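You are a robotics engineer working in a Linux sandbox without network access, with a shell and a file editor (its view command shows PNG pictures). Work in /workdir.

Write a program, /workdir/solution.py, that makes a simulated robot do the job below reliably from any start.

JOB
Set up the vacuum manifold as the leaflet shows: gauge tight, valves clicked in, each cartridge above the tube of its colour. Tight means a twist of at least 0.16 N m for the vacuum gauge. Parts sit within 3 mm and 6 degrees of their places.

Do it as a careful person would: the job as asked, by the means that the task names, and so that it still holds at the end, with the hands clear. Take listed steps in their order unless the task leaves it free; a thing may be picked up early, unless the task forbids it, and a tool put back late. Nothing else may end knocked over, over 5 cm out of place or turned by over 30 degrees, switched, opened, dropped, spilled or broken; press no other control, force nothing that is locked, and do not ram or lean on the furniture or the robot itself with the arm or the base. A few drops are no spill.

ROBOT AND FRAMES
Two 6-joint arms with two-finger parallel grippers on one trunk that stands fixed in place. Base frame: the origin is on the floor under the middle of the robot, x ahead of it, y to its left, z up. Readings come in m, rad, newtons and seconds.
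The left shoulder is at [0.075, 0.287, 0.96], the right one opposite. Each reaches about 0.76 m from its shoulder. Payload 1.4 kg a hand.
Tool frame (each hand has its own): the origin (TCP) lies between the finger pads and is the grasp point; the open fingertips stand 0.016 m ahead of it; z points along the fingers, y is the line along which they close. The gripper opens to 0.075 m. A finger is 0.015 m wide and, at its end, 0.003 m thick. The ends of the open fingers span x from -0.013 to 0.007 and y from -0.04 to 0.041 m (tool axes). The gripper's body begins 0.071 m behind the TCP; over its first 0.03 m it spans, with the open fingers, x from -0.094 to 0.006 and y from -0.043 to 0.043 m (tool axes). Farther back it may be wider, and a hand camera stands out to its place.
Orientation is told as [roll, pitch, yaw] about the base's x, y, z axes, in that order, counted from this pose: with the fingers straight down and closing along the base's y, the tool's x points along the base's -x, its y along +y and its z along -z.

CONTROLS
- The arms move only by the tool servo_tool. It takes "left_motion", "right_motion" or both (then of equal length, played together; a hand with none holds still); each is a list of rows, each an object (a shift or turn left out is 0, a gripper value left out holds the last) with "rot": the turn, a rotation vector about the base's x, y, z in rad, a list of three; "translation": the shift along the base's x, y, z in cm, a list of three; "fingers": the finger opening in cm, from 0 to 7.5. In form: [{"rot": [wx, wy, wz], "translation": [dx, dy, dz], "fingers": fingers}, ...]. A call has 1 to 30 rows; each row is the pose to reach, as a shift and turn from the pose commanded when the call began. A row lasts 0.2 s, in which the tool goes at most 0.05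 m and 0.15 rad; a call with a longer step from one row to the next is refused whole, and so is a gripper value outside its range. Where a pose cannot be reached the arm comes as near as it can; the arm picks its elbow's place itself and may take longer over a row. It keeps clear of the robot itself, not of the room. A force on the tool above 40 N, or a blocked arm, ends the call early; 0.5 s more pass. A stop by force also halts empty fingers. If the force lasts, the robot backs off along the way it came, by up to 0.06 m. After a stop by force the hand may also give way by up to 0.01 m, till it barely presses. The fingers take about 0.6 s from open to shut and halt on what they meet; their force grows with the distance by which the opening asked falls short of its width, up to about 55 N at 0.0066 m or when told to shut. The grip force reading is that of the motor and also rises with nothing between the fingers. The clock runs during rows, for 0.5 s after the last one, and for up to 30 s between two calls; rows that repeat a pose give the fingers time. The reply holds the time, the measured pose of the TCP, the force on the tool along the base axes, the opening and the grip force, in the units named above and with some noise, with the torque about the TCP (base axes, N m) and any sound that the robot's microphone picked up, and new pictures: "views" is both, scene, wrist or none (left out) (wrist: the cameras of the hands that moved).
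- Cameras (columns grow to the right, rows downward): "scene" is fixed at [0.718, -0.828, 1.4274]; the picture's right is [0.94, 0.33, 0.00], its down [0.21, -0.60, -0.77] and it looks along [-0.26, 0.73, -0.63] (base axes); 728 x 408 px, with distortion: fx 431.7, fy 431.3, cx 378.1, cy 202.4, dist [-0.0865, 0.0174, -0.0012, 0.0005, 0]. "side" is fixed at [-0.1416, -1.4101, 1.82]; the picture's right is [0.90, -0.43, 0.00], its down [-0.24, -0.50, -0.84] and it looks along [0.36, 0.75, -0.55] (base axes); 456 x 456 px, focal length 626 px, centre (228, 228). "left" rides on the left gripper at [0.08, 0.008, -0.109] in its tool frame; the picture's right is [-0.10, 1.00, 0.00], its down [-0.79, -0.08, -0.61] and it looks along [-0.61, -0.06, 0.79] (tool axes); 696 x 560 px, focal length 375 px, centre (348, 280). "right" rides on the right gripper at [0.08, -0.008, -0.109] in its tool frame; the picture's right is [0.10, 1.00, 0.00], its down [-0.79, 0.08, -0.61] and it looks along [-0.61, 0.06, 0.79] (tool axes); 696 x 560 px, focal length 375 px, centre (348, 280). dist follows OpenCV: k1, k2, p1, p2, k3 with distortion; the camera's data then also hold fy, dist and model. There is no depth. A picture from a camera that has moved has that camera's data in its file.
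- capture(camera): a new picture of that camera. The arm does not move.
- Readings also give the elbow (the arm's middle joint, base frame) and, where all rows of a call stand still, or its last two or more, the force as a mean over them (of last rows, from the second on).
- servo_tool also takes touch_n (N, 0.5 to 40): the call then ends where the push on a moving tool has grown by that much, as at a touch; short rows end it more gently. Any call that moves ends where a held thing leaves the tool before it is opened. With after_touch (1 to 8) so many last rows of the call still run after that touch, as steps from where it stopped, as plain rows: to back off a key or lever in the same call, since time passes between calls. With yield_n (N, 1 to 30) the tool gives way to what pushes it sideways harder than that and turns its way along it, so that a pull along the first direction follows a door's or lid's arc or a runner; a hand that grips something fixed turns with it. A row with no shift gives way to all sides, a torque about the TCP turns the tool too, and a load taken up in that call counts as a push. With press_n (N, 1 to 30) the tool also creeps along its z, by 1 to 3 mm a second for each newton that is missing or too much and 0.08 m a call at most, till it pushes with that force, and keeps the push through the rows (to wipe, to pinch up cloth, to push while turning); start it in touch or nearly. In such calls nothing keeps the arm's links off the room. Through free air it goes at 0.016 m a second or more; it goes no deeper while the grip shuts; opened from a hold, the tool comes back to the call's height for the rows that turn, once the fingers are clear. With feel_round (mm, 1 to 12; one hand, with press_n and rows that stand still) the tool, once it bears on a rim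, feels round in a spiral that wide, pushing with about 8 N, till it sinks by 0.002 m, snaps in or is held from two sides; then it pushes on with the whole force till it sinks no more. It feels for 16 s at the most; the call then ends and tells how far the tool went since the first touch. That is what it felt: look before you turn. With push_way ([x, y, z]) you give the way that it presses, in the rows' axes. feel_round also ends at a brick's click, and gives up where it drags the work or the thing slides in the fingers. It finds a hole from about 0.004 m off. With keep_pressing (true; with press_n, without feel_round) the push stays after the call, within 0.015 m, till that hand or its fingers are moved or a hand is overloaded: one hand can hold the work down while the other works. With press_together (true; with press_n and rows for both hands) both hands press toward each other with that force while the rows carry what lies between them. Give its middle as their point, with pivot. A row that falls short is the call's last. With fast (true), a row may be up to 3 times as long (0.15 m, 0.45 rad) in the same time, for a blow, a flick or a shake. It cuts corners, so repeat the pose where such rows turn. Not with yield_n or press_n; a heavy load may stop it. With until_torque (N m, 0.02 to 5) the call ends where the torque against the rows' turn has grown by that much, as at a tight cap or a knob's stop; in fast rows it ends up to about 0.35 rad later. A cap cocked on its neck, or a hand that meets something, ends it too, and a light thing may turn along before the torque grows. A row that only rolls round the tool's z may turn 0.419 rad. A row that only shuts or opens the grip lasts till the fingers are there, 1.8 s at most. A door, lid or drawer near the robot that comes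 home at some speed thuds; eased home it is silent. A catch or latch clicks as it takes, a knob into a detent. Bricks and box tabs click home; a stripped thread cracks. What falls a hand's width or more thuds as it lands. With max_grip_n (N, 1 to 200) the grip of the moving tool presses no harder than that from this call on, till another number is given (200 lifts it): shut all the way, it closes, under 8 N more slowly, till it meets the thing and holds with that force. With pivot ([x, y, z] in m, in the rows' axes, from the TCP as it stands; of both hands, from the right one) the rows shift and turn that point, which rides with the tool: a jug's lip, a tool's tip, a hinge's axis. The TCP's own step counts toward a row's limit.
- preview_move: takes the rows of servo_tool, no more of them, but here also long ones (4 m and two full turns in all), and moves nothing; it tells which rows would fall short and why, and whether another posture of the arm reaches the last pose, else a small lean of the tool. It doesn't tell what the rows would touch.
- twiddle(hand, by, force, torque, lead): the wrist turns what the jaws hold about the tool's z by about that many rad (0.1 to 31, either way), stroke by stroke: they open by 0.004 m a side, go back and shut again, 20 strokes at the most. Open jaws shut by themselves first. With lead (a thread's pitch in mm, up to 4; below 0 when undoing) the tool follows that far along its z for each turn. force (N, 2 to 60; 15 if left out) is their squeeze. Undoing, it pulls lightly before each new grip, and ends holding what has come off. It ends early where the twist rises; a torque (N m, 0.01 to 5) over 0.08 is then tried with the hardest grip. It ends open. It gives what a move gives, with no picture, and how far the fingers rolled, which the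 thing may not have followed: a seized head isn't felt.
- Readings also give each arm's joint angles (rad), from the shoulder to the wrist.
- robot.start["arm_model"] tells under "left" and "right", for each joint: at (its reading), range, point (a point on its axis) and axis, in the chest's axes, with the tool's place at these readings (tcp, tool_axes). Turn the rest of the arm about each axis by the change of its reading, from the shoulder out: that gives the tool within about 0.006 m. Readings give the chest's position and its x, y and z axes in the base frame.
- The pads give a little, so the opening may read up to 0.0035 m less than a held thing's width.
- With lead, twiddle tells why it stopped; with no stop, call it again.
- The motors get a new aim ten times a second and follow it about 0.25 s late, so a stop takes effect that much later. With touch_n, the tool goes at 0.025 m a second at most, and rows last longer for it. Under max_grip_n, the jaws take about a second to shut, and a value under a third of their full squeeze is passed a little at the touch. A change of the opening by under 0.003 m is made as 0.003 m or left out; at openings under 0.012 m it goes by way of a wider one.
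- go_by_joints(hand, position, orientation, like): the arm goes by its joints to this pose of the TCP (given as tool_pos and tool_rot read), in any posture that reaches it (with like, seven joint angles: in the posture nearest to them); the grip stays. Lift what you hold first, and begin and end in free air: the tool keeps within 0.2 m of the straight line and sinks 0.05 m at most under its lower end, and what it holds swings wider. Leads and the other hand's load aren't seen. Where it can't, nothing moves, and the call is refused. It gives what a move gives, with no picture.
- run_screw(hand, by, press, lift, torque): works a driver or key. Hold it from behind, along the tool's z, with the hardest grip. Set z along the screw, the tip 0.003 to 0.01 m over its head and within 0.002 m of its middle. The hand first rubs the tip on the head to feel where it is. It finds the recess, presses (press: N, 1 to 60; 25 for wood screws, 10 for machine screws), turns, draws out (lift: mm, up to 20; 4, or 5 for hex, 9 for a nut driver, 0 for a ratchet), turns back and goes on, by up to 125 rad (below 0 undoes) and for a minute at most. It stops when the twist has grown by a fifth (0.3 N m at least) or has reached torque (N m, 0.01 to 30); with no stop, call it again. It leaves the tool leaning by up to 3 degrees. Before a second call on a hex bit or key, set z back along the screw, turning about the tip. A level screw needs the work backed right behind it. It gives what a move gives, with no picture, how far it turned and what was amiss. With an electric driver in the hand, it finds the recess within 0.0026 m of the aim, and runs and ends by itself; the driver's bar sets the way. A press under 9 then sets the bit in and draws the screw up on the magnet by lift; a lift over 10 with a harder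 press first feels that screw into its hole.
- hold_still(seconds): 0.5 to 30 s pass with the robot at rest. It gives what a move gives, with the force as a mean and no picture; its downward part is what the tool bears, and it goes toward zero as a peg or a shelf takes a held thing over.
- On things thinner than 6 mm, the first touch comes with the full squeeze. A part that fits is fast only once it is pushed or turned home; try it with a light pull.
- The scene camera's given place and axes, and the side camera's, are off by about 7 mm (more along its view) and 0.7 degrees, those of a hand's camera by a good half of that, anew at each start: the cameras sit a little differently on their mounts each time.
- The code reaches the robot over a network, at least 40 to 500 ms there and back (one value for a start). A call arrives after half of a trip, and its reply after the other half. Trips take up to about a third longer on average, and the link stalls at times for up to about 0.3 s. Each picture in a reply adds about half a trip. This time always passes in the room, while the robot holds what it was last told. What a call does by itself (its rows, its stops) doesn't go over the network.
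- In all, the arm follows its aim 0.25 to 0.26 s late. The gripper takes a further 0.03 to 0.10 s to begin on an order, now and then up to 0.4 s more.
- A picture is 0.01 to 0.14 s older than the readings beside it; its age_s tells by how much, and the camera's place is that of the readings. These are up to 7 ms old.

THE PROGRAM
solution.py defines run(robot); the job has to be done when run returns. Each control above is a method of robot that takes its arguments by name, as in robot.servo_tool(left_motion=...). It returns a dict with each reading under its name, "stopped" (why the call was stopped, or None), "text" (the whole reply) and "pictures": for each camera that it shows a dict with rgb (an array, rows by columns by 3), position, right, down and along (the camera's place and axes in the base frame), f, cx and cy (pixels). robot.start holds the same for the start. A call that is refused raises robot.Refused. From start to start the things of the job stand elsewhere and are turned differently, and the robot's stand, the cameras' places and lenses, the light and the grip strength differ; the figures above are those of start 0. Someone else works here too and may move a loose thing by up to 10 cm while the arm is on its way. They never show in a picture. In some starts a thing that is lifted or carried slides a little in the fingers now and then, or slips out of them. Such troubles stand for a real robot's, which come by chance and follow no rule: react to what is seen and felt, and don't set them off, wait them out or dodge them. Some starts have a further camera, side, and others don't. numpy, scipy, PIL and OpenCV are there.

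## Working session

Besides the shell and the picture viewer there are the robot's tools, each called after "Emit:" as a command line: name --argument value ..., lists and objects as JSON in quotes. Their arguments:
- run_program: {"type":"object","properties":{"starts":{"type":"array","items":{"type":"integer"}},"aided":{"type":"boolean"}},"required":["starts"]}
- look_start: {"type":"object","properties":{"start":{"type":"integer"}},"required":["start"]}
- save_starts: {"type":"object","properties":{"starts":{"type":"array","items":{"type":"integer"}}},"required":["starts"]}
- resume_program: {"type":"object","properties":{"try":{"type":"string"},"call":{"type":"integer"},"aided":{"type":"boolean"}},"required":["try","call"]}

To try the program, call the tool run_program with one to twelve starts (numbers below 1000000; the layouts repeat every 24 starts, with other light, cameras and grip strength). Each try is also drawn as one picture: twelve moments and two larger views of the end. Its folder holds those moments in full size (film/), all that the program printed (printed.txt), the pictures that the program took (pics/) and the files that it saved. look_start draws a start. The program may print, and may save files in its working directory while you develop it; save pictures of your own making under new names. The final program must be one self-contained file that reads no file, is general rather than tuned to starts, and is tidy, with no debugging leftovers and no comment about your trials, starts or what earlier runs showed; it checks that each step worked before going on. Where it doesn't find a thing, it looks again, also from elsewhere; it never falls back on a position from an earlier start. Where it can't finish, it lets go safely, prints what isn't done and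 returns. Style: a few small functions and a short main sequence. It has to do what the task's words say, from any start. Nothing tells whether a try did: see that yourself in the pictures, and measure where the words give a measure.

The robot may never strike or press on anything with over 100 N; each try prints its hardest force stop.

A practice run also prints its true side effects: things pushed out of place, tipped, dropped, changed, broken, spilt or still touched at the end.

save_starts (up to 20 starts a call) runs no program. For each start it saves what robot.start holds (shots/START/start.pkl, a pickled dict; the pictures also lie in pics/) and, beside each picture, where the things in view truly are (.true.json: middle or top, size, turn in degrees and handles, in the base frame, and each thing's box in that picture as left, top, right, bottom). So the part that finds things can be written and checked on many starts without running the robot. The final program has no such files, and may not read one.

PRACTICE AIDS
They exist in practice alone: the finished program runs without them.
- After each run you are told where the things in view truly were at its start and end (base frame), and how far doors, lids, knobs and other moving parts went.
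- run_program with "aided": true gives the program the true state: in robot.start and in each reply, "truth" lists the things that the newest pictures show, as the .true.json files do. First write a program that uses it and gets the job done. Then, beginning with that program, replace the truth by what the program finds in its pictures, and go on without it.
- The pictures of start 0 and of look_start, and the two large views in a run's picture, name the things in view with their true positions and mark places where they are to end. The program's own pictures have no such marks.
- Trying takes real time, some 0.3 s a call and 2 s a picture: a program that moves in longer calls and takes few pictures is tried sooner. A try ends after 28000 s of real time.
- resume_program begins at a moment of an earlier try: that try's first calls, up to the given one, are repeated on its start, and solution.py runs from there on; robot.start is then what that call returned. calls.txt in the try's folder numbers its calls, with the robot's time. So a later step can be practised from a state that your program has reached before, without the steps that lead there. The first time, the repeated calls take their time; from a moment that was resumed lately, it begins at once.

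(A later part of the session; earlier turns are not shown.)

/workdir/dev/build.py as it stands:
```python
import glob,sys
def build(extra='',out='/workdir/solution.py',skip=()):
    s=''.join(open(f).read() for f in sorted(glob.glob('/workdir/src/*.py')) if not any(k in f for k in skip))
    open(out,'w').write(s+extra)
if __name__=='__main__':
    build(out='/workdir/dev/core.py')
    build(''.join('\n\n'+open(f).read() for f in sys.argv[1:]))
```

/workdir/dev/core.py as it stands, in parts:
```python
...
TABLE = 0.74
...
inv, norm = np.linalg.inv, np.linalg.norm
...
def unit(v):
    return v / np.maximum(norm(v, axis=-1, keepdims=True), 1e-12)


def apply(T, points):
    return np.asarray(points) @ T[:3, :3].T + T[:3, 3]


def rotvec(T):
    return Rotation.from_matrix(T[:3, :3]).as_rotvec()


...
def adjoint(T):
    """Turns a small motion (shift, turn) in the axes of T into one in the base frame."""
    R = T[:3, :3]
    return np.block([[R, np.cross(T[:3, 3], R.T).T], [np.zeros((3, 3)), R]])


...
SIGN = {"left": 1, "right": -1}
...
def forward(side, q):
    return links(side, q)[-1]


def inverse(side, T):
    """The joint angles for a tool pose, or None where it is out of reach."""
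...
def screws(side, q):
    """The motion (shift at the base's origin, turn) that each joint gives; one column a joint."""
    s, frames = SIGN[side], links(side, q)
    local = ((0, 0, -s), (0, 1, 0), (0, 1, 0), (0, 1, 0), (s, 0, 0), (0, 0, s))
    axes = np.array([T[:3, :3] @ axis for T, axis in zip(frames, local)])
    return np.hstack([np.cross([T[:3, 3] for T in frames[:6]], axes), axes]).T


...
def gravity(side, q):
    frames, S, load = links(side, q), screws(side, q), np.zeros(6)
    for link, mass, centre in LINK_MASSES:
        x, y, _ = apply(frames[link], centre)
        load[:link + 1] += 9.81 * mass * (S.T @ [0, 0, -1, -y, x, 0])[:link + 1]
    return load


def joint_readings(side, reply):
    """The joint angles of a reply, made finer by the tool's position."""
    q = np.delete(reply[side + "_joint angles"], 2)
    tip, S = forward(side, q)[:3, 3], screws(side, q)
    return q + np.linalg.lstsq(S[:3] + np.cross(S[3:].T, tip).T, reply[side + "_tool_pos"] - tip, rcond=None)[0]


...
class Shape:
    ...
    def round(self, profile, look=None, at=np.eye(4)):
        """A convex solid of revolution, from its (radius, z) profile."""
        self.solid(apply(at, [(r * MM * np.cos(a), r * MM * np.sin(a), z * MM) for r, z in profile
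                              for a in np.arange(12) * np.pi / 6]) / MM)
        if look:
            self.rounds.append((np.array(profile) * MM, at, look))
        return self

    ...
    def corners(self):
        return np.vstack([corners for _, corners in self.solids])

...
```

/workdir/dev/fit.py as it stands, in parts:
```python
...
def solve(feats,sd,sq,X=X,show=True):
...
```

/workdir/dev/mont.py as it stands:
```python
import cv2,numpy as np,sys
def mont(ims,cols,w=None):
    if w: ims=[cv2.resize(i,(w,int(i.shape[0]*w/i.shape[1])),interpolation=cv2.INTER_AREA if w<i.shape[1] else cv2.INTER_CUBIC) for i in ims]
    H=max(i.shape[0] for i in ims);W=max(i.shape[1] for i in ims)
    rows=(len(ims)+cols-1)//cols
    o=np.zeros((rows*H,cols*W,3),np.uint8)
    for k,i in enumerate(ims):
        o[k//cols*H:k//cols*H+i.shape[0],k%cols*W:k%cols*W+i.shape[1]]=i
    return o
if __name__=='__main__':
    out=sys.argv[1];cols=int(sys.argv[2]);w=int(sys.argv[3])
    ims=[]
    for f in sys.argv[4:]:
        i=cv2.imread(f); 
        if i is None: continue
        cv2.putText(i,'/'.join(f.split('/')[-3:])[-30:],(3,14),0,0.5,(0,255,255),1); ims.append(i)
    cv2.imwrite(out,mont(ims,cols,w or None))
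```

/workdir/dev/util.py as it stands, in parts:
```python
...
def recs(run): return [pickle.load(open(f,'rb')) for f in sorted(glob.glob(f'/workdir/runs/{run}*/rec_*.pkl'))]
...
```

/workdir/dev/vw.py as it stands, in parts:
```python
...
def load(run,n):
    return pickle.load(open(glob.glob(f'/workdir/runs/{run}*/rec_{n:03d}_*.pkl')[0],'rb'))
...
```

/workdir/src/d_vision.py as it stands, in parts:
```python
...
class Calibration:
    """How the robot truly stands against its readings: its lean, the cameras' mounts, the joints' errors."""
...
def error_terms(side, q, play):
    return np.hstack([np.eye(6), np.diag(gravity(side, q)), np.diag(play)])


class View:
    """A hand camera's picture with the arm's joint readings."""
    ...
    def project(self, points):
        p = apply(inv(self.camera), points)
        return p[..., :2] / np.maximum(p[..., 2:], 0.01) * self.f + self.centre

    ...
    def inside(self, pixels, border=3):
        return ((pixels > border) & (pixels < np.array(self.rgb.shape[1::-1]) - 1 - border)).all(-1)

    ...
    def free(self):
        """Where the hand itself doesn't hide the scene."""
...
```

View /workdir/v/a.png

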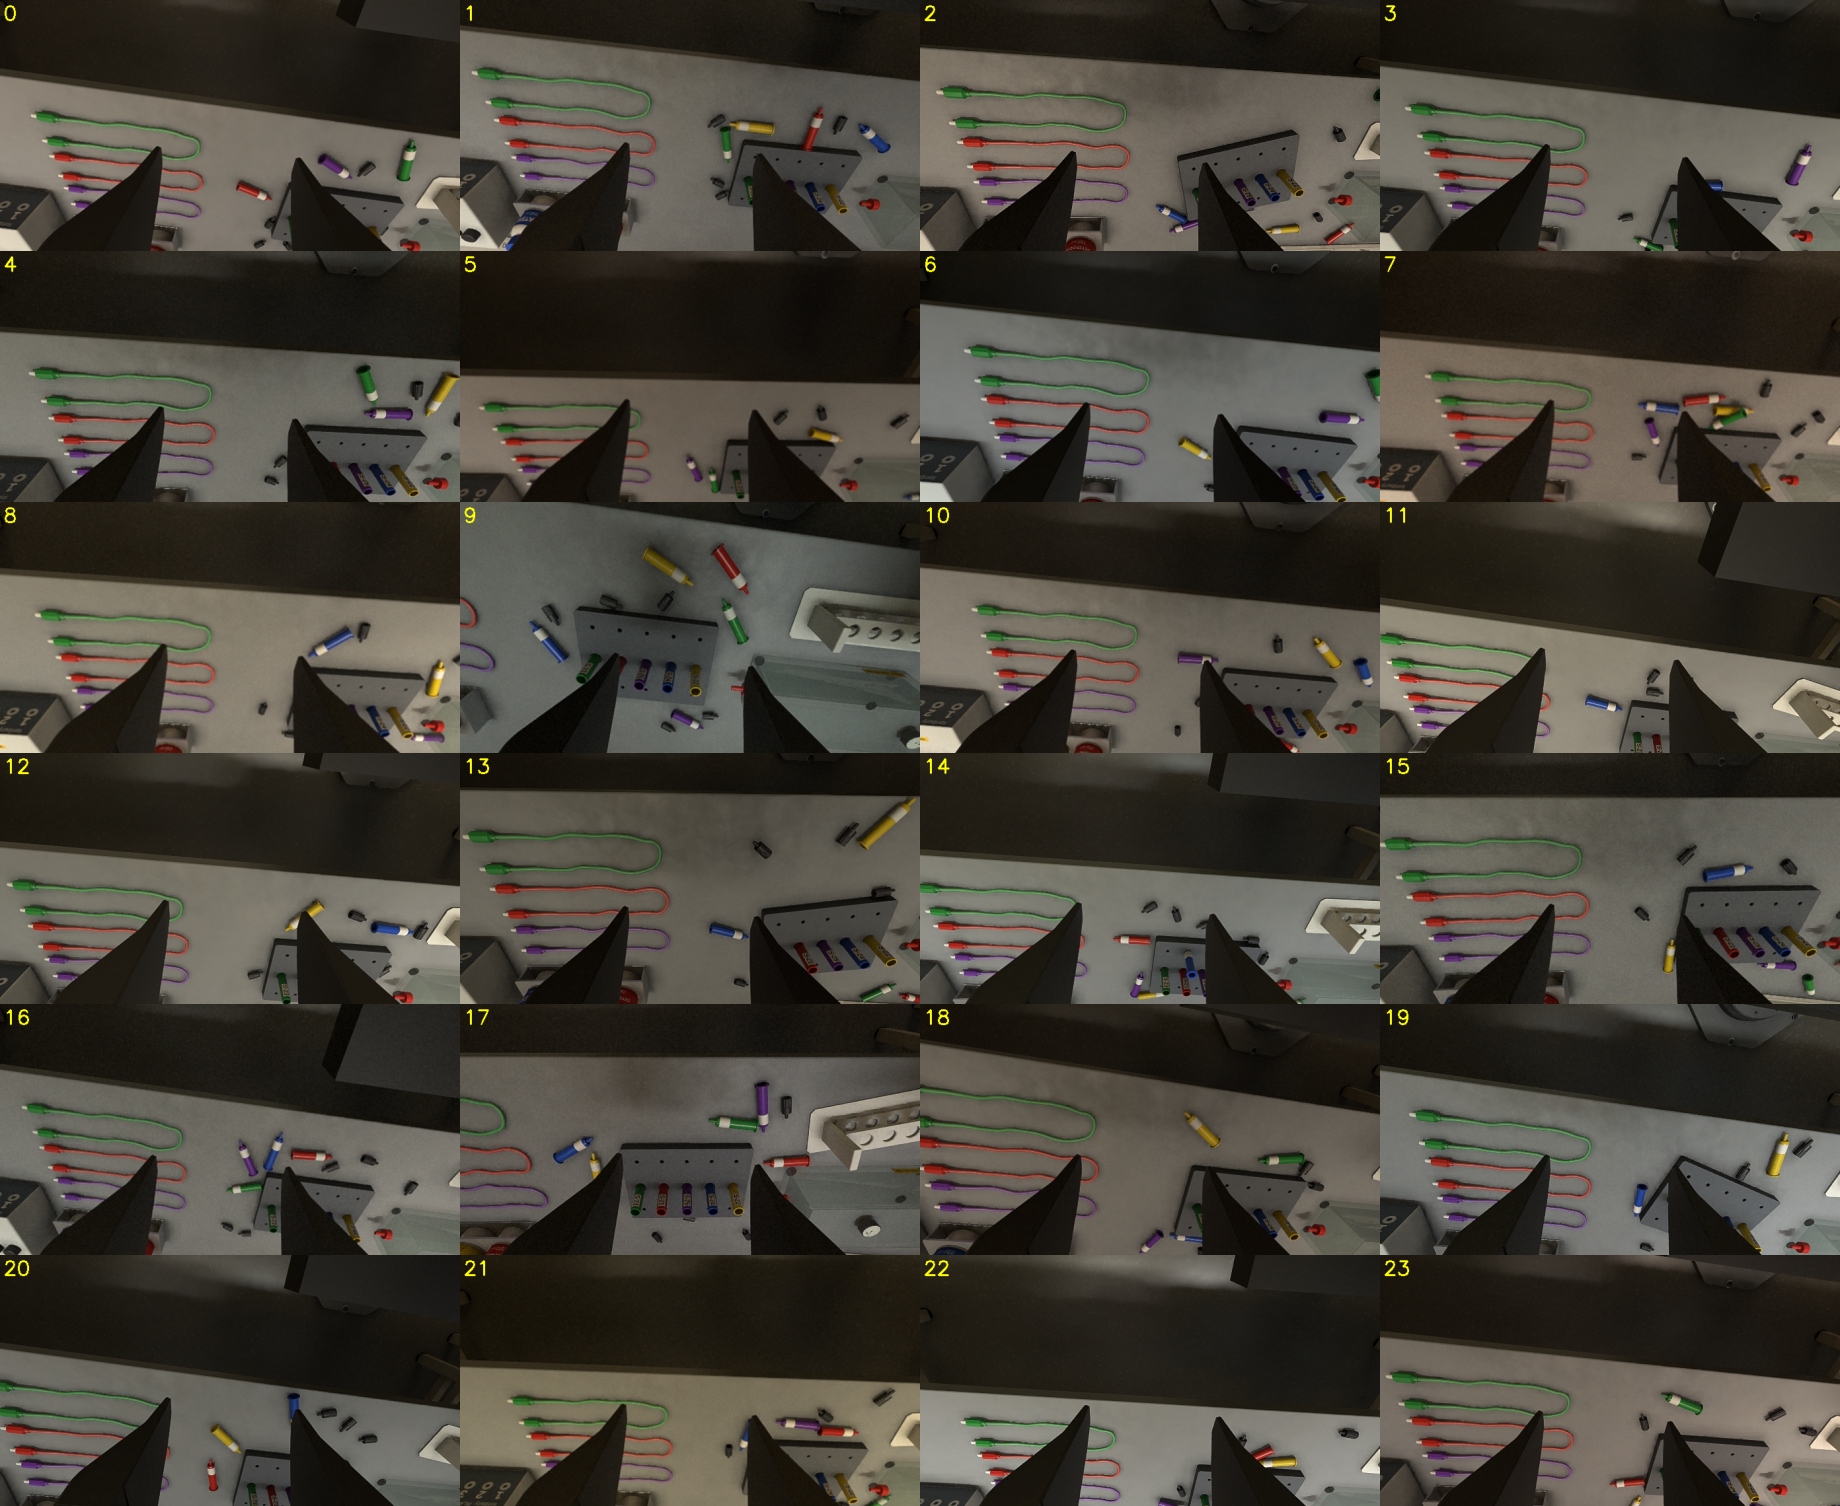

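```bash
cd /workdir/dev; cat > /tmp/t.py <<'E'
from util import *
R=recs('005')
print(R[0].keys())
for s in SIGN:
    D=[d for d in R if d['side']==s]
    q=np.array([joint_readings(s,d) for d in D]);c=np.array([inverse(s,d['cmd']) for d in D])
    e=(c-q)[1:]*1000;m=np.diff(c,axis=0);g=np.array([gravity(s,x) for x in q])[1:]
    for j in range(6):
        k=np.abs(m[:,j])>0.05
        print(s,j,'+',np.sort(e[k&(m[:,j]>0),j]).round(0).astype(int),'-',np.sort(e[k&(m[:,j]<0),j]).round(0).astype(int))
E
PYTHONPATH=. python3 /tmp/t.py; grep -n "" ../runs/006_start0/printed.txt | head -80 | cut -c1-220
```

```text
1:[ 0.6632 -0.3379  2.3273 -0.0496  1.0641 -0.1855]
2: right t 8.2 cmd [ 0.4  -0.2   0.93] err [ 0.2 -2.8  2.9] dq [ -9.  -0. -13.  17.  -4.  -1.] F [-0.9, -0.2, 0.6] [0.02, -0.01, 0.01] gap 0.0158 0.1 
3: right t 14.7 cmd [ 0.4  -0.2   0.93] err [-0.6 -0.1  0.2] dq [ 2. -4.  6. -3. -2. -9.] F [-0.3, -0.2, 0.1] [0.02, 0.0, 0.0] gap 0.0158 0.2 
4: right t 21.4 cmd [ 0.4  -0.2   0.93] err [-1.   0.2 -2.1] dq [ 2.  3.  5. -4.  0. -8.] F [-0.6, 0.4, -0.4] [0.01, -0.01, 0.0] gap 0.0158 0.1 
5: right t 26.0 cmd [ 0.4  -0.2   0.93] err [-0.8  0.3 -2. ] dq [ 2.  3.  5. -4.  0. -1.] F [0.0, -1.1, 0.4] [0.0, -0.04, -0.01] gap 0.0746 0.1 
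6: right t 30.6 cmd [ 0.4  -0.2   0.93] err [-0.6  0.3 -1.9] dq [ 2.  3.  3. -4.  0.  1.] F [-0.7, 0.1, 0.1] [0.01, 0.0, 0.02] gap 0.0 42.2 
7: right t 35.7 cmd [ 0.4  -0.2   0.93] err [ 2.  -0.8 -1. ] dq [ -3.  11. -11.   4.   0.  -8.] F [0.3, 0.4, 0.0] [-0.02, 0.04, 0.02] gap 0.0161 0.1 
8: right t 42.0 cmd [ 0.4  -0.2   0.93] err [-0.8 -1.   0.5] dq [ -3. -10.  12.  -7.   0.   4.] F [-1.2, 0.0, -0.3] [-0.03, -0.01, -0.04] gap 0.04 0.0 
9: right t 48.2 cmd [ 0.4  -0.2   0.93] err [-0.1 -1.  -0.8] dq [-4.  5. -2.  3. -2.  5.] F [-0.1, 0.6, -0.3] [0.0, -0.02, 0.02] gap 0.075 0.0 
10: right t 54.6 cmd [ 0.4  -0.2   0.93] err [-1.1  0.6  0.9] dq [ 3. -5.  6. -3. -2. -7.] F [-1.4, -0.5, 0.3] [-0.02, 0.0, 0.01] gap 0.0158 0.0 
11: right t 60.1 cmd [ 0.4  -0.2   0.93] err [ 0.3  0.7 -0.6] dq [ 2.  8. -7.  5.  0. -3.] F [1.5, 0.1, -0.6] [-0.02, 0.02, 0.01] gap 0.0158 0.2 
12: right t 67.7 cmd [ 0.4  -0.2   0.93] err [ 1.  -1.4 -1.6] dq [-5.  8. -6.  1. -2.  6.] F [-0.2, 0.2, -0.5] [-0.03, -0.03, 0.01] gap 0.0158 0.1 
13:start right t 75.3 cmd [ 0.48 -0.1   0.95] err [ 1.4 -2.4 -1.7] dq [-7.  5. -2.  3. -4. -2.] F [2.2, 1.9, 0.5] [-0.03, -0.01, -0.03] gap 0.0158 0.1 
14:0 1 [ 1.  -1.8 -2.2] [-4.  4.  3.  1. -4. -2.]
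15:0 2 [ 1.5 -1.2 -1.4] [-3.  0.  4.  1. -3. -1.]
16:0 3 [ 2.6 -1.   0.1] [-1. -3.  4. -0. -2. -0.]
17:0 4 [ 3.1 -1.3 -0.1] [-2. -5.  6. -1. -1.  1.]
18:0 6 [ 5.  -0.7  0. ] [ 0. -5.  5. -2.  1.  2.]
19:0 8 [ 6.8 -0.5 -0.7] [ 2. -4.  8. -2.  3.  3.]
20:0 7 [ 6.7 -0.4 -0.6] [ 0. -1.  4. -2.  2.  3.]
21:0 6 [ 6.6 -0.3 -0.7] [-1.  1.  0. -2.  1.  2.]
22:0 5 [ 6.2  0.5 -0.7] [-1.  5. -4. -1.  0.  1.]
23:0 4 [ 5.5  0.3 -0.7] [-2.  6. -5. -1. -1.  1.]
24:0 2 [ 3.9 -0.7 -0.8] [-5.  7. -5.  1. -3. -1.]
25:0 0 [ 2.1 -0.4 -0.8] [-3.  8. -8.  2. -4. -2.]
26:1 1 [ 1.5  0.8 -0.8] [-4.  6. -6.  1. -3. -2.]
27:1 2 [ 1.1  1.9 -0.8] [-3.  5. -4.  1. -3. -2.]
28:1 3 [ 1.1  1.9 -0.8] [-5.  3. -2.  1. -5. -3.]
29:1 4 [ 0.7  2.7 -0.6] [-4.  1. -0.  0. -5. -4.]
30:1 6 [-0.1  3.8 -0.6] [-6. -2.  4. -1. -6. -3.]
31:1 8 [0.2 6.4 0.6] [-6. -5.  3. -2. -6. -4.]
32:1 7 [0.4 6.2 0.7] [-3. -1.  1. -1. -6. -2.]
33:1 6 [0.7 5.7 0.7] [-3.  0. -1. -1. -4. -1.]
34:1 5 [0.9 5.3 0.7] [-1.  2. -3. -0. -2.  1.]
35:1 4 [0.7 4.7 0.4] [ 1.  3. -3.  0. -0.  2.]
36:1 2 [ 1.2  2.8 -0.8] [ 1.  7. -5. -1.  1.  5.]
37:1 0 [ 1.7  1.8 -0.7] [ 2.  8. -8. -0.  3.  7.]
38:2 1 [ 1.7  1.6 -0.3] [ 2.  9. -5. -4.  3.  7.]
39:2 2 [1.6 1.5 1.3] [ 2.  5. -3. -8.  3.  7.]
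40:2 3 [0.8 0.9 2. ] [ 2.  4. -0. -5.  3.  7.]
41:2 4 [0.5 0.7 1.7] [ 2.  5.  3. -7.  3.  7.]
42:2 6 [-0.7 -0.2  2.6] [-0.  3.  7. -5.  3.  7.]
43:2 8 [-0.2 -0.2  4.6] [-0.  5.  5. -6.  3.  7.]
44:2 7 [-0.2 -0.1  4.6] [-0.  4.  3. -2.  3.  7.]
45:2 6 [-0.1 -0.3  4.5] [-0.  2.  0.  2.  1.  5.]
46:2 5 [ 0.1 -0.4  4.3] [-1.  2. -2.  2.  1.  5.]
47:2 4 [ 0.1 -0.1  4.3] [-0.  0. -2.  5.  1.  5.]
48:2 2 [0.2 0.2 3.4] [-0. -2. -3.  1.  3.  5.]
49:2 0 [-0.7 -0.2  1.1] [-0. -4.  1.  2.  3.  5.]
50:dither right t 113.6 cmd [ 0.48 -0.1   0.95] err [ 0.9 -0.1  0.6] dq [-0.  2. -2. -0.  1. -2.] F [1.0, 1.4, 0.2] [-0.01, 0.07, -0.02] gap 0.0158 0.0 
51:dither right t 116.4 cmd [ 0.48 -0.1   0.95] err [-0.3 -0.4  0.1] dq [ 2. -0. -2.  5.  6.  2.] F [-1.0, -0.8, 0.1] [0.0, -0.01, 0.0] gap 0.0158 0.1 
52:dither right t 119.2 cmd [ 0.48 -0.1   0.95] err [-0.4 -0.3 -0.1] dq [-0. -0. -1.  5.  3. -0.] F [-0.4, 0.3, -1.0] [0.02, -0.01, 0.01] gap 0.0158 0.2 
53:dither right t 122.0 cmd [ 0.48 -0.1   0.95] err [ 0.6 -0.4  0.1] dq [-0.  2. -1. -0.  3. -2.] F [0.0, 0.4, 0.4] [0.03, 0.02, 0.02] gap 0.0158 0.0 
54:dither right t 124.8 cmd [ 0.48 -0.1   0.95] err [ 0.3 -0.1 -0.6] dq [-0.  3. -4.  3.  1. -2.] F [1.6, -0.1, -0.1] [-0.02, 0.02, -0.02] gap 0.0158 0.1 
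55:wait right t 127.4 cmd [ 0.48 -0.1   0.95] err [ 0.3 -0.1 -0.5] dq [-0.  3. -4.  3.  1. -4.] F [0.1, 0.3, -0.1] [0.03, 0.01, 0.01] gap 0.0158 0.0 
56:down right t 132.2 cmd [ 0.4  -0.52  0.78] err [-1.1 -1.8  2.9] dq [ -4. -11.   5.  -0.   5.   2.] F [0.7, -0.4, 0.2] [0.01, 0.08, 0.01] gap 0.0 42.5 
57:push right t 133.4 cmd [ 0.4   -0.52   0.775] err [-0.1 -1.7  3.4] dq [ -2. -10.   2.   1.   5.   2.] F [0.9, -0.7, -0.3] [0.0, 0.01, 0.02] gap 0.0 42.5 
58:push right t 135.6 cmd [ 0.4  -0.52  0.77] err [ 0.2 -2.   3.4] dq [-2. -9.  3. -0.  5.  2.] F [1.0, -0.2, -0.3] [-0.03, 0.04, 0.02] gap 0.0 42.1 
59:push right t 136.8 cmd [ 0.4   -0.52   0.765] err [-0.4 -1.8  2.8] dq [-2. -9.  2.  1.  5.  2.] F [-0.4, -0.3, -0.1] [0.02, -0.01, 0.0] gap 0.0 42.1 
60:push right t 138.0 cmd [ 0.4  -0.52  0.76] err [-0.4 -1.6  2.9] dq [ -2. -10.   5.  -1.   5.   2.] F [-0.3, 0.0, 0.5] [-0.02, 0.03, -0.02] gap 0.0 42.7 
61:push right t 140.2 cmd [ 0.4   -0.52   0.755] err [-0.5 -1.9  2.7] dq [-4. -6.  2.  1.  5.  2.] F [0.8, -0.2, -0.3] [0.02, -0.01, -0.02] gap 0.0 42.5 
62:push right t 141.3 cmd [ 0.4  -0.52  0.75] err [-0.3 -1.9  5.6] dq [ -4. -13.  -1.  11.   5.   2.] F [-0.3, -0.3, 3.6] [-0.04, 0.01, 0.04] gap 0.0 42.4 
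63:push right t 142.5 cmd [ 0.4   -0.52   0.745] err [-0.2 -1.6 10.5] dq [ -2. -22.  -3.  24.   5.   2.] F [-0.7, -0.1, 4.7] [-0.01, 0.01, 0.03] gap 0.0 42.3 
64:push right t 144.8 cmd [ 0.4  -0.52  0.74] err [-0.3 -1.8 15.5] dq [ -2. -33.  -5.  37.   5.   2.] F [-1.1, -0.3, 6.8] [0.02, 0.03, 0.02] gap 0.0 42.2 
65:push right t 145.9 cmd [ 0.4   -0.52   0.735] err [-0.4 -2.1 20.4] dq [ -2. -44.  -9.  49.   5.   2.] F [-1.7, 1.5, 8.6] [0.02, 0.01, -0.02] gap 0.0 42.4 
66:push right t 147.1 cmd [ 0.4  -0.52  0.73] err [-0.5 -2.2 25.3] dq [ -2. -56. -10.  62.   9.   2.] F [-3.1, 2.7, 9.6] [0.03, 0.01, 0.0] gap 0.0 42.0 
67:push right t 149.3 cmd [ 0.4   -0.52   0.725] err [-0.3 -2.  30.3] dq [  0. -63. -15.  79.  10.   2.] F [-3.0, 1.9, 13.0] [0.05, 0.03, -0.02] gap 0.0 42.4 
68:push right t 150.5 cmd [ 0.4  -0.52  0.72] err [-0.3 -2.2 35.2] dq [  0. -73. -17.  93.  14.   3.] F [-2.9, 2.5, 15.6] [0.01, 0.0, -0.01] gap 0.0 42.0 
69:push right t 151.7 cmd [ 0.4   -0.52   0.715] err [-0.8 -2.6 40.1] dq [  0. -82. -22. 110.  16.   3.] F [-3.1, 2.2, 17.0] [0.04, 0.06, -0.03] gap 0.0 42.2 
70:push right t 154.0 cmd [ 0.4  -0.52  0.71] err [-0.7 -2.7 45.1] dq [  2. -90. -29. 128.  21.   5.] F [-2.4, 2.9, 19.3] [0.05, 0.04, -0.04] gap 0.0 42.6 
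71: right t 156.1 cmd [ 0.4  -0.52  0.95] err [-1.   0.7 -5.7] dq [ 3.  9. 12. -5. 10.  7.] F [-0.8, 0.7, -0.5] [-0.01, -0.01, -0.01] gap 0.0 42.0 
72:down right t 159.3 cmd [ 0.55 -0.52  0.78] err [-4.4  0.4 -1.2] dq [-1. -6. 15.  4.  5. -3.] F [-2.5, 0.6, 0.1] [0.02, 0.08, 0.02] gap 0.0 42.1 
73:push right t 160.5 cmd [ 0.55  -0.52   0.775] err [-2.2 -0.8  1.4] dq [-2. -5.  2.  7.  5. -3.] F [-1.6, -0.2, -0.1] [0.04, 0.0, 0.02] gap 0.0 42.6 
74:push right t 162.7 cmd [ 0.55 -0.52  0.77] err [-1.5 -0.9  1.7] dq [-2. -4. -2. 10.  5. -3.] F [-0.9, 0.8, 0.7] [0.0, 0.02, 0.0] gap 0.0 42.3 
75:push right t 163.9 cmd [ 0.55  -0.52   0.765] err [ 0.7 -2.1  4.8] dq [-1. -8. -2.  5.  5. -3.] F [0.6, 0.0, 0.5] [-0.02, -0.01, 0.01] gap 0.0 42.3 
76:push right t 165.1 cmd [ 0.55 -0.52  0.76] err [-0.4 -1.9  3.5] dq [-2. -6. -3.  7.  5. -3.] F [-0.5, 0.1, 1.2] [-0.04, 0.06, -0.03] gap 0.0 42.3 
77:push right t 167.3 cmd [ 0.55  -0.52   0.755] err [-0.8 -1.7  1.7] dq [-2. -1. -8. 13.  5. -3.] F [-0.9, 0.6, 0.1] [-0.03, 0.07, 0.03] gap 0.0 42.1 
78:push right t 168.5 cmd [ 0.55 -0.52  0.75] err [ 0.8 -2.4  4.3] dq [-2. -3. -9.  9.  5. -3.] F [-1.0, 1.3, 1.4] [0.0, -0.01, -0.01] gap 0.0 42.2 
79:push right t 169.7 cmd [ 0.55  -0.52   0.745] err [ 0.8 -2.6  3.6] dq [-2. -3. -9.  9.  5. -3.] F [-0.5, -0.5, 0.5] [-0.03, 0.02, 0.0] gap 0.0 42.5 
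80:push right t 171.9 cmd [ 0.55 -0.52  0.74] err [ 0.9 -2.4  7.6] dq [ -2. -11. -13.  19.   5.  -3.] F [-1.2, 0.6, 3.4] [0.02, 0.0, 0.03] gap 0.0 42.3 Traceback (most recent call last):
  File "/tmp/t.py", line 1, in <module>
    from util import *
  File "/workdir/dev/util.py", line 2, in <module>
    from core import *
  File "/workdir/dev/core.py", line 5, in <module>
    import cv2
ModuleNotFoundError: No module named 'cv2'
```

```bash
cd /workdir/dev; cp /tmp/t.py t.py; python3 t.py
```

```text
dict_keys(['stopped', 't', 'left_tool_pos', 'left_tool_rot', 'left_ft_force', 'left_mean force', 'left_wrist_torque', 'left_finger_gap', 'left_grasp_force', 'left_joint angles', 'left_elbow', 'right_tool_pos', 'right_tool_rot', 'right_ft_force', 'right_mean force', 'right_wrist_torque', 'right_finger_gap', 'right_grasp_force', 'right_joint angles', 'right_elbow', "left joints allow a turn about the tool's z of", 'chest position', 'chest axes', 'truth', 'pic', 'side', 'cmd'])
left 0 + [-2  0  1  1  1  1  2  2  2  3  3  3  3  4  4  8] - [-6 -3 -3 -3 -3 -2 -2 -2 -2 -2 -2 -2 -2 -1 -1 -1  0]
left 1 + [ 2  2  3  4  5  5  6  6  6  7  8  8 10 11 12] - [-15 -14 -13 -12 -11  -9  -7  -6  -5  -5  -5  -4  -3  -3  -1   4   6]
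left 2 + [-2  0  2  3  3  3  4  4  5  5  7  8 10 12 12 14 19 19] - [-15 -14 -11 -11  -9  -9  -6  -5  -4  -3  -3  -2  -1   1   1   2   9]
left 3 + [-10  -5  -4  -1   0   3   3   3   3   3   4   4   5   5   7] - [-14 -13 -13 -12 -11  -7  -7  -6  -5  -4  -3  -3  -1  -1   1   1]
left 4 + [ 3  4  4  4  5  5  5  5  6  7  7  7  8 10] - [-10  -7  -7  -6  -6  -6  -6  -5  -4  -4  -3  -2  -1  -1]
left 5 + [2 2 3 3 3 3 4 4 4 5 5 5 6 7 7 7 8 9] - [-10 -10  -8  -8  -7  -6  -5  -5  -5  -5  -5  -4  -4  -3  -3  -2  -2]
right 0 + [-1  0  0  1  1  2  2  3  3  3  4  4  5  6  7  9] - [-4 -4 -3 -3 -3 -2 -2 -2 -2 -2 -2 -1 -1 -1  1  4]
right 1 + [-13  -1   2   2   2   4   4   5   5   6   6   6   7   8  10  11] - [-15  -9  -9  -8  -8  -8  -8  -7  -7  -5  -5  -5  -4   2   4]
right 2 + [-3  2  2  2  3  3  4  7  7  9  9  9  9 11 11 14 20] - [-18 -12 -10  -9  -8  -6  -4  -3  -3  -3  -1   0   0   0  10  33]
right 3 + [-25  -4  -2   1   2   2   2   3   3   4   4   4   5   6   8  11] - [-12  -9  -9  -9  -8  -7  -7  -4  -4  -2  -2  -1   1   2   4   4]
right 4 + [ 1  3  3  4  4  4  5  6  6  7  7  8  8 11] - [-10  -8  -8  -7  -6  -6  -5  -5  -5  -4  -4  -3  -3  -2  -2]
right 5 + [ 1  2  2  3  3  3  4  4  5  5  5  7  8  8  9  9 10 14] - [-13 -10  -9  -8  -7  -6  -6  -4  -4  -4  -4  -3  -2  -2  -2]
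```

```bash
cd /workdir/dev; cat > survey_opt.py <<'E'
from util import *
rng=np.random.default_rng(0)
cal=Calibration()
pic=dict(rgb=np.zeros((560,696,3),np.uint8),f=375,cx=348,cy=280)
hand=np.array([[0,.045,.016],[0,-.045,.016],[-.094,.09,-.071],[-.094,-.09,-.071],[0.01,.09,-.071],[0.01,-.09,-.071],[.1,.03,-.1],[.1,-.03,-.1]])
pts=np.array([(x,y,TABLE+0.01) for x in np.linspace(.27,.70,6) for y in np.linspace(-.53,.5,13) if not(x>.66 and y<.1)])
N=len(pts);n=54+3*N
cands=[]
while len(cands)<1600:
    s=('left','right')[len(cands)%2]
    q=rng.uniform([-.5,-.5,1.0,0,0.8,-1.5],[1.15,.8,2.5,1.42,2.3,1.5]).round(1)
    if q[3]>1.41:continue
    T=forward(s,q);P=apply(T,hand)
    if P[:,2].min()<0.92 or T[2,3]>1.05 or P[:,0].max()>0.56 or P[:,0].min()<0.17 or T[2,2]>-0.6 or np.abs(P[:,1]).max()>0.52:continue
    v=View(cal,s,pic,q,rng.choice([-1,1],6),0.075)
    u=v.project(pts);k=v.inside(u,15);k[k]=v.free[tuple(u[k].astype(int).T[::-1])]>0
    d=pts-v.camera[:3,3];r=norm(d,axis=1);k&=(r<0.5)&(-d[:,2]/r>0.6)
    if k.sum()<8:continue
    S=screws(s,q);f=Calibration.first[s];M=np.zeros((6,n+6));M[:,:6]=np.eye(6);M[:,f:f+24]=np.hstack([adjoint(v.camera),S@v.terms]);M[:,n:]=S
    rows=[]
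    for i in np.where(k)[0]:
        a=unit(np.cross(d[i],[0,1,.1]));b=unit(np.cross(d[i],a))
        for e in(a,b):
            g=e*375/r[i]/0.7*(-d[i,2]/r[i])**2;row=-np.r_[g,np.cross(pts[i],g)]@M;row[54+3*i:57+3*i]=g;rows.append(row)
    for y in(-.038,.038):
        p=apply(T,[0,y,0]);dd=p-v.camera[:3,3];a=unit(np.cross(dd,[0,1,.1]));b=unit(np.cross(dd,a))
        for e in(a,b):
            g=e*375/norm(dd)/0.3;row=np.zeros(n+6);row[f:f+6]=np.r_[g,np.cross(p,g)]@adjoint(v.camera);rows.append(row)
    J=np.array(rows);H=J.T@J;H[n:,n:]+=np.eye(6)/0.001**2
    H=H[:n,:n]-H[:n,n:]@np.linalg.solve(H[n:,n:],H[n:,:n])
    idx=np.where(np.abs(H).sum(0)>0)[0]
    cands.append((s,q,idx,H[np.ix_(idx,idx)],k,T))
# test directions: tool point errors at typical working poses
tests=[]
for s in SIGN:
  while len(tests)<(30 if s=='left' else 60):
    q=rng.uniform([-.3,0,.8,-.5,1,-1.5],[1.1,1.3,2.3,1.4,2.1,1.5]);T=forward(s,q)
    if .75<T[2,3]<.92 and .3<T[0,3]<.65 and T[2,2]<-.3:
        f=Calibration.first[s];M=np.zeros((6,n));M[:,:6]=np.eye(6);M[:,f+6:f+24]=screws(s,q)@error_terms(s,q,np.zeros(6));tests.append(M[:3]+np.cross(M[3:].T,T[:3,3]).T)
A=np.vstack(tests)
H0=np.diag(np.r_[1/Calibration.doubt**2,np.tile([1/.01**2,1/.01**2,1/.003**2],N)])
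def total(sel):
    H=H0.copy()
    for c in sel:H[np.ix_(c[2],c[2])]+=c[3]
    return H
def cost(sel):
    C=inv(total(sel));cov=sum(c[4].astype(int) for c in sel)
    a=np.sqrt(np.einsum('ij,jk,ik',A[:,:54],C[:54,:54],A[:,:54])/60)*1000;b=np.sqrt(np.diag(C)[54:].sum()/N)*1000
    return a+b+np.exp(-cov/2).mean()*4,a,b,cov
sel=[cands[i] for i in range(20)]
for rnd in range(3):
    for i in range(20):
        pool=[c for c in cands if c[0]==sel[i][0]];pool=[sel[i]]+[pool[j] for j in rng.choice(len(pool),110)]
        sel[i]=min(pool,key=lambda c:cost(sel[:i]+[c]+sel[i+1:])[0])
    print(cost(sel)[:3],flush=True)
print(cost(sel)[3].reshape(-1)[:65].reshape(5,13),cost(sel)[3][65:])
for s in SIGN:
    for c in sorted([c for c in sel if c[0]==s],key=lambda c:c[5][1,3]):print(s,c[1].tolist(),c[5][:3,3].round(2),c[5][:3,2].round(2),c[4].sum())
E
time OMP_NUM_THREADS=1 python3 survey_opt.py
```

```text
(np.float64(5.331955722780952), np.float64(2.233931099400638), np.float64(2.6334442955675446))
(np.float64(5.123727887822344), np.float64(2.1692441235620996), np.float64(2.544732658069556))
(np.float64(5.109339787082794), np.float64(2.1630950874209516), np.float64(2.5428533711361205))
[[2 4 4 5 7 4 4 5 4 3 6 5 2]
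 [4 5 8 8 8 6 6 7 6 8 9 6 4]
 [5 5 8 5 6 5 7 6 8 9 8 6 5]
 [4 4 5 6 5 5 4 6 7 7 8 7 5]
 [3 4 4 6 3 4 5 4 4 3 6 6 3]] [2 3 5 4 3]
left [1.1, 0.7, 1.0, 0.7, 1.5, -1.3] [ 0.36 -0.22  1.  ] [ 0.24 -0.63 -0.74] 10
left [0.5, 0.6, 1.2, 1.1, 0.9, 1.4] [ 0.39 -0.04  1.01] [-0.13 -0.64 -0.76] 19
left [1.0, -0.0, 2.2, 0.8, 2.2, -1.4] [0.32 0.14 0.95] [ 0.56  0.22 -0.8 ] 20
left [0.3, 0.6, 1.2, 1.4, 1.7, -0.4] [0.42 0.23 0.95] [-0.02  0.14 -0.99] 22
left [0.4, 0.3, 1.8, 0.8, 2.2, -1.5] [0.46 0.27 0.96] [ 0.41  0.47 -0.79] 19
left [-0.2, 0.3, 1.6, 1.4, 1.4, 0.3] [0.33 0.31 0.96] [-0.12 -0.2  -0.97] 21
left [-0.3, 0.0, 2.0, 0.8, 1.3, 1.3] [0.4  0.32 0.96] [ 0.39 -0.16 -0.91] 19
left [-0.4, 0.4, 1.5, 1.1, 1.4, 1.2] [0.45 0.39 0.95] [ 0.19 -0.1  -0.98] 16
left [-0.2, 0.2, 1.7, 1.1, 1.6, -1.2] [0.39 0.41 0.96] [ 0.13  0.06 -0.99] 22
left [-0.1, 0.5, 1.4, 1.2, 1.9, -0.9] [0.43 0.42 0.95] [ 0.01  0.33 -0.95] 19
right [-0.1, 0.2, 1.8, 0.6, 2.0, -1.4] [ 0.47 -0.45  0.99] [ 0.42 -0.46 -0.78] 14
right [-0.3, 0.4, 1.3, 1.4, 1.5, -0.9] [ 0.39 -0.43  0.99] [ 0.06  0.06 -1.  ] 20
right [-0.4, 0.2, 1.8, 1.4, 1.4, -0.5] [ 0.27 -0.38  0.95] [-0.17  0.25 -0.95] 17
right [-0.3, 0.6, 1.2, 1.4, 1.5, 1.4] [ 0.46 -0.37  0.94] [-0.03  0.08 -1.  ] 13
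right [0.4, -0.1, 2.2, 1.1, 2.2, -1.2] [ 0.3  -0.34  0.97] [ 0.19 -0.56 -0.81] 18
right [-0.4, 0.5, 1.7, 1.3, 0.8, 1.0] [ 0.39 -0.29  0.95] [ 0.04  0.74 -0.67] 19
right [0.8, 0.4, 1.5, 1.3, 1.8, -0.3] [ 0.32 -0.11  0.95] [ 0.12 -0.2  -0.97] 20
right [0.8, 0.6, 1.2, 1.3, 2.2, -1.5] [ 0.45 -0.09  1.  ] [ 0.45 -0.39 -0.81] 23
right [0.7, 0.2, 1.9, 0.5, 1.2, 1.5] [0.32 0.05 0.96] [ 0.13  0.59 -0.8 ] 20
right [0.9, 0.6, 1.2, 0.8, 1.8, -1.3] [0.45 0.06 0.98] [ 0.49  0.25 -0.83] 17
real	1m5.953s
user	1m5.428s
sys	0m0.219s
```

```bash
cd /workdir; cat > src/e_arms.py <<'E'


# ---------------------------------------------------------------- arms

OPEN = 0.075
SURVEY = np.array([[-0.1, 0.2, 1.8, 0.6, 2.0, -1.4], [-0.3, 0.4, 1.3, 1.4, 1.5, -0.9], [-0.4, 0.2, 1.8, 1.4, 1.4, -0.5],
                   [-0.4, 0.4, 1.5, 1.1, 1.4, 1.2], [-0.3, 0.0, 2.0, 0.8, 1.3, 1.3], [0.4, -0.1, 2.2, 1.1, 2.2, -1.2],
                   [0.3, 0.6, 1.2, 1.4, 1.7, -0.4], [0.8, 0.4, 1.5, 1.3, 1.8, -0.3], [0.8, 0.6, 1.2, 1.3, 2.2, -1.5],
                   [0.9, 0.6, 1.2, 0.8, 1.8, -1.3], [0.7, 0.2, 1.9, 0.5, 1.2, 1.5], [0.5, 0.6, 1.2, 1.1, 0.9, 1.4]])


class Arm:
    """One arm. Its aim and its readings are motor angles; a posture is the joints' true angles."""

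    def __init__(self, robot, side, calibration):
        self.robot, self.side, self.calibration = robot, side, calibration
        self.aim, self.opening, self.held = joint_readings(side, robot.start), OPEN, None
        self.read(robot.start)

    def read(self, reply):
        self.reply, self.q, self.gap = reply, joint_readings(self.side, reply), reply[self.side + "_finger_gap"]
        self.play = np.clip((self.aim - self.q) / 0.002, -1, 1)

    def view(self):
        return View(self.calibration, self.side, self.reply["pictures"][self.side], self.q, self.play, self.gap)

    def rows(self, aims):
        start = forward(self.side, self.aim)
        poses = [forward(self.side, aim) for aim in aims]
        return [{"translation": (100 * (T - start)[:3, 3]).tolist(), "rot": rotvec(T @ inv(start)).tolist(),
                 "fingers": 100 * self.opening} for T in poses]


def paced(side, corners, step=0.035, swing=0.13):
    """Joint angles along the corners, a row apart, with a gentle start and end."""
    path = np.vstack([corners[0]] + [np.linspace(a, b, 13)[1:] for a, b in zip(corners, corners[1:])])
    poses = [forward(side, q) for q in path]
    rows = np.cumsum([0] + [max(norm((B - A)[:3, 3]) / step, norm(rotvec(B @ inv(A))) / swing, 1e-6)
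                            for A, B in zip(poses, poses[1:])])
    pace = np.minimum(1, 0.5 * np.minimum(count := np.arange(1, np.ceil(rows[-1]) + 2), count[::-1]))
    return np.column_stack([np.interp(np.cumsum(pace) / pace.sum() * rows[-1], rows, joint) for joint in path.T])


def play(paths, look=False, **options):
    """Runs the arms through their lists of aims together; tells why it stopped early, if it did."""
    count = max(len(path) for path in paths.values())
    for first in range(0, count, 30):
        parts = {arm: [path[min(k, len(path) - 1)] for k in range(first, min(first + 30, count))] for arm, path in paths.items()}
        motions = {arm.side + "_motion": arm.rows(part) for arm, part in parts.items()}
        reply = next(iter(paths)).robot.servo_tool(views="wrist" if look and first + 30 >= count else "none", **motions, **options)
        for arm, part in parts.items():
            arm.aim = part[-1]
            arm.read(reply)
        if reply["stopped"]:
            return reply["stopped"]
E
python3 dev/build.py
cat > dev/expC.py <<'E'
from core import *
import pickle
def run(robot):
    cal=Calibration();L,R=Arm(robot,'left',cal),Arm(robot,'right',cal)
    out=[]
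    def rec(a):
        p=a.reply['pictures'][a.side]
        out.append(dict(side=a.side,pic=dict(rgb=np.asarray(p['rgb']),f=p['f'],cx=p['cx'],cy=p['cy']),q=a.q,play=a.play,gap=a.gap,aim=a.aim))
    rec(L);rec(R)
    print(L.q,R.q,forward('left',L.q)[:3,3],forward('right',R.q)[:3,3])
    print(play({R:paced('right',[R.aim,SURVEY[0]])}))
    for a,b in zip(SURVEY,SURVEY[::-1]):
        s=play({R:[*paced('right',[R.aim,a]),a],L:[*paced('left',[L.aim,b]),b]},look=True)
        if s:print(s)
        rec(L);rec(R)
    print(R.reply['t'],R.reply['text'])
    pickle.dump(out,open('survey.pkl','wb'))
E
cat > solution.py <<'E'
import sys;sys.path.insert(0,'/workdir/dev')
from expC import run
E
python3 - <<'E'
import sys,pickle;sys.path.insert(0,'/workdir/dev')
from util import *
hand=np.array([[0,.045,.016],[0,-.045,.016],[-.094,.09,-.071],[-.094,-.09,-.071],[0.01,.09,-.071],[0.01,-.09,-.071],[.1,.03,-.1],[.1,-.03,-.1]])
for k in range(24):
    r=pickle.load(open(f'/workdir/shots/{k}/start.pkl','rb'));o=[]
    for s,g in(('left',SURVEY[-1]),('right',SURVEY[0])):
        q=joint_readings(s,r);P=np.vstack([apply(forward(s,x),hand) for x in paced(s,[q,g])]);o+=[forward(s,q)[:3,3].round(2),P[:,2].min().round(3),P[:,0].max().round(3)]
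    print(k,*o)
for a,b in zip(SURVEY,SURVEY[1:]):
    p=paced('right',[a,b]);P=np.vstack([apply(forward('right',x),hand) for x in p]);print(len(p),P.min(0),P.max(0))
E
```

```text
0 [0.26 0.08 0.99] 0.966 0.533 [ 0.23 -0.5   0.99] 0.946 0.55
1 [0.27 0.05 0.99] 0.964 0.533 [ 0.24 -0.49  1.02] 0.952 0.55
2 [0.25 0.11 1.02] 0.978 0.533 [ 0.25 -0.47  1.02] 0.951 0.55
3 [0.31 0.12 0.99] 0.962 0.533 [ 0.25 -0.48  0.99] 0.945 0.55
4 [0.31 0.12 1.  ] 0.963 0.533 [ 0.27 -0.45  0.99] 0.943 0.55
5 [0.27 0.06 0.99] 0.965 0.533 [ 0.24 -0.49  0.99] 0.946 0.55
6 [0.28 0.18 0.99] 0.967 0.533 [ 0.29 -0.42  0.99] 0.943 0.55
7 [0.29 0.16 0.99] 0.965 0.533 [ 0.28 -0.45  1.02] 0.95 0.55
8 [0.3  0.14 0.99] 0.964 0.533 [ 0.25 -0.48  0.99] 0.945 0.55
9 [0.27 0.05 1.  ] 0.964 0.533 [ 0.31 -0.24  0.99] 0.939 0.55
10 [0.3  0.14 1.02] 0.974 0.533 [ 0.27 -0.45  1.02] 0.951 0.55
11 [0.27 0.   1.  ] 0.964 0.533 [ 0.2  -0.52  0.99] 0.947 0.55
12 [0.26 0.08 0.99] 0.966 0.533 [ 0.23 -0.49  0.99] 0.945 0.55
13 [0.32 0.23 1.  ] 0.963 0.533 [ 0.28 -0.43  0.99] 0.943 0.55
14 [0.27 0.05 1.  ] 0.965 0.533 [ 0.21 -0.5   1.03] 0.952 0.55
15 [0.3  0.15 0.99] 0.964 0.533 [ 0.28 -0.44  0.99] 0.943 0.55
16 [0.27 0.02 1.  ] 0.964 0.533 [ 0.19 -0.52  1.03] 0.952 0.55
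17 [0.27 0.03 0.99] 0.963 0.533 [ 0.31 -0.3   0.99] 0.94 0.55
18 [0.26 0.08 0.99] 0.966 0.533 [ 0.25 -0.48  0.99] 0.945 0.55
19 [0.3  0.14 1.02] 0.975 0.533 [ 0.27 -0.46  0.99] 0.944 0.55
20 [0.26 0.07 1.02] 0.977 0.533 [ 0.22 -0.5   0.99] 0.946 0.55
21 [0.31 0.12 0.99] 0.963 0.533 [ 0.26 -0.47  0.99] 0.945 0.55
22 [0.29 0.42 0.99] 0.956 0.547 [ 0.22 -0.51  0.99] 0.946 0.55
23 [0.26 0.07 0.99] 0.965 0.533 [ 0.24 -0.48  1.  ] 0.946 0.55
8 [ 0.2884 -0.5215  0.9451] [ 0.5509 -0.3027  1.1063]
6 [ 0.1831 -0.5106  0.9205] [ 0.5054 -0.3016  1.0769]
14 [ 0.1879 -0.5149  0.9209] [ 0.5213 -0.2896  1.0656]
4 [ 0.2909 -0.4797  0.9284] [ 0.5124 -0.2333  1.0805]
27 [ 0.1765 -0.4326  0.8978] [ 0.466  -0.1887  1.1101]
9 [ 0.2099 -0.3646  0.9266] [ 0.5531 -0.0901  1.1102]
6 [ 0.2254 -0.2875  0.9261] [0.5452 0.0288 1.0661]
11 [ 0.2298 -0.188   0.9271] [0.4925 0.0598 1.1397]
7 [ 0.3034 -0.1292  0.9421] [0.4947 0.1679 1.1354]
25 [ 0.2021 -0.098   0.9103] [0.488  0.1624 1.0887]
4 [ 0.2263 -0.1061  0.9346] [0.5325 0.0865 1.1483]
```

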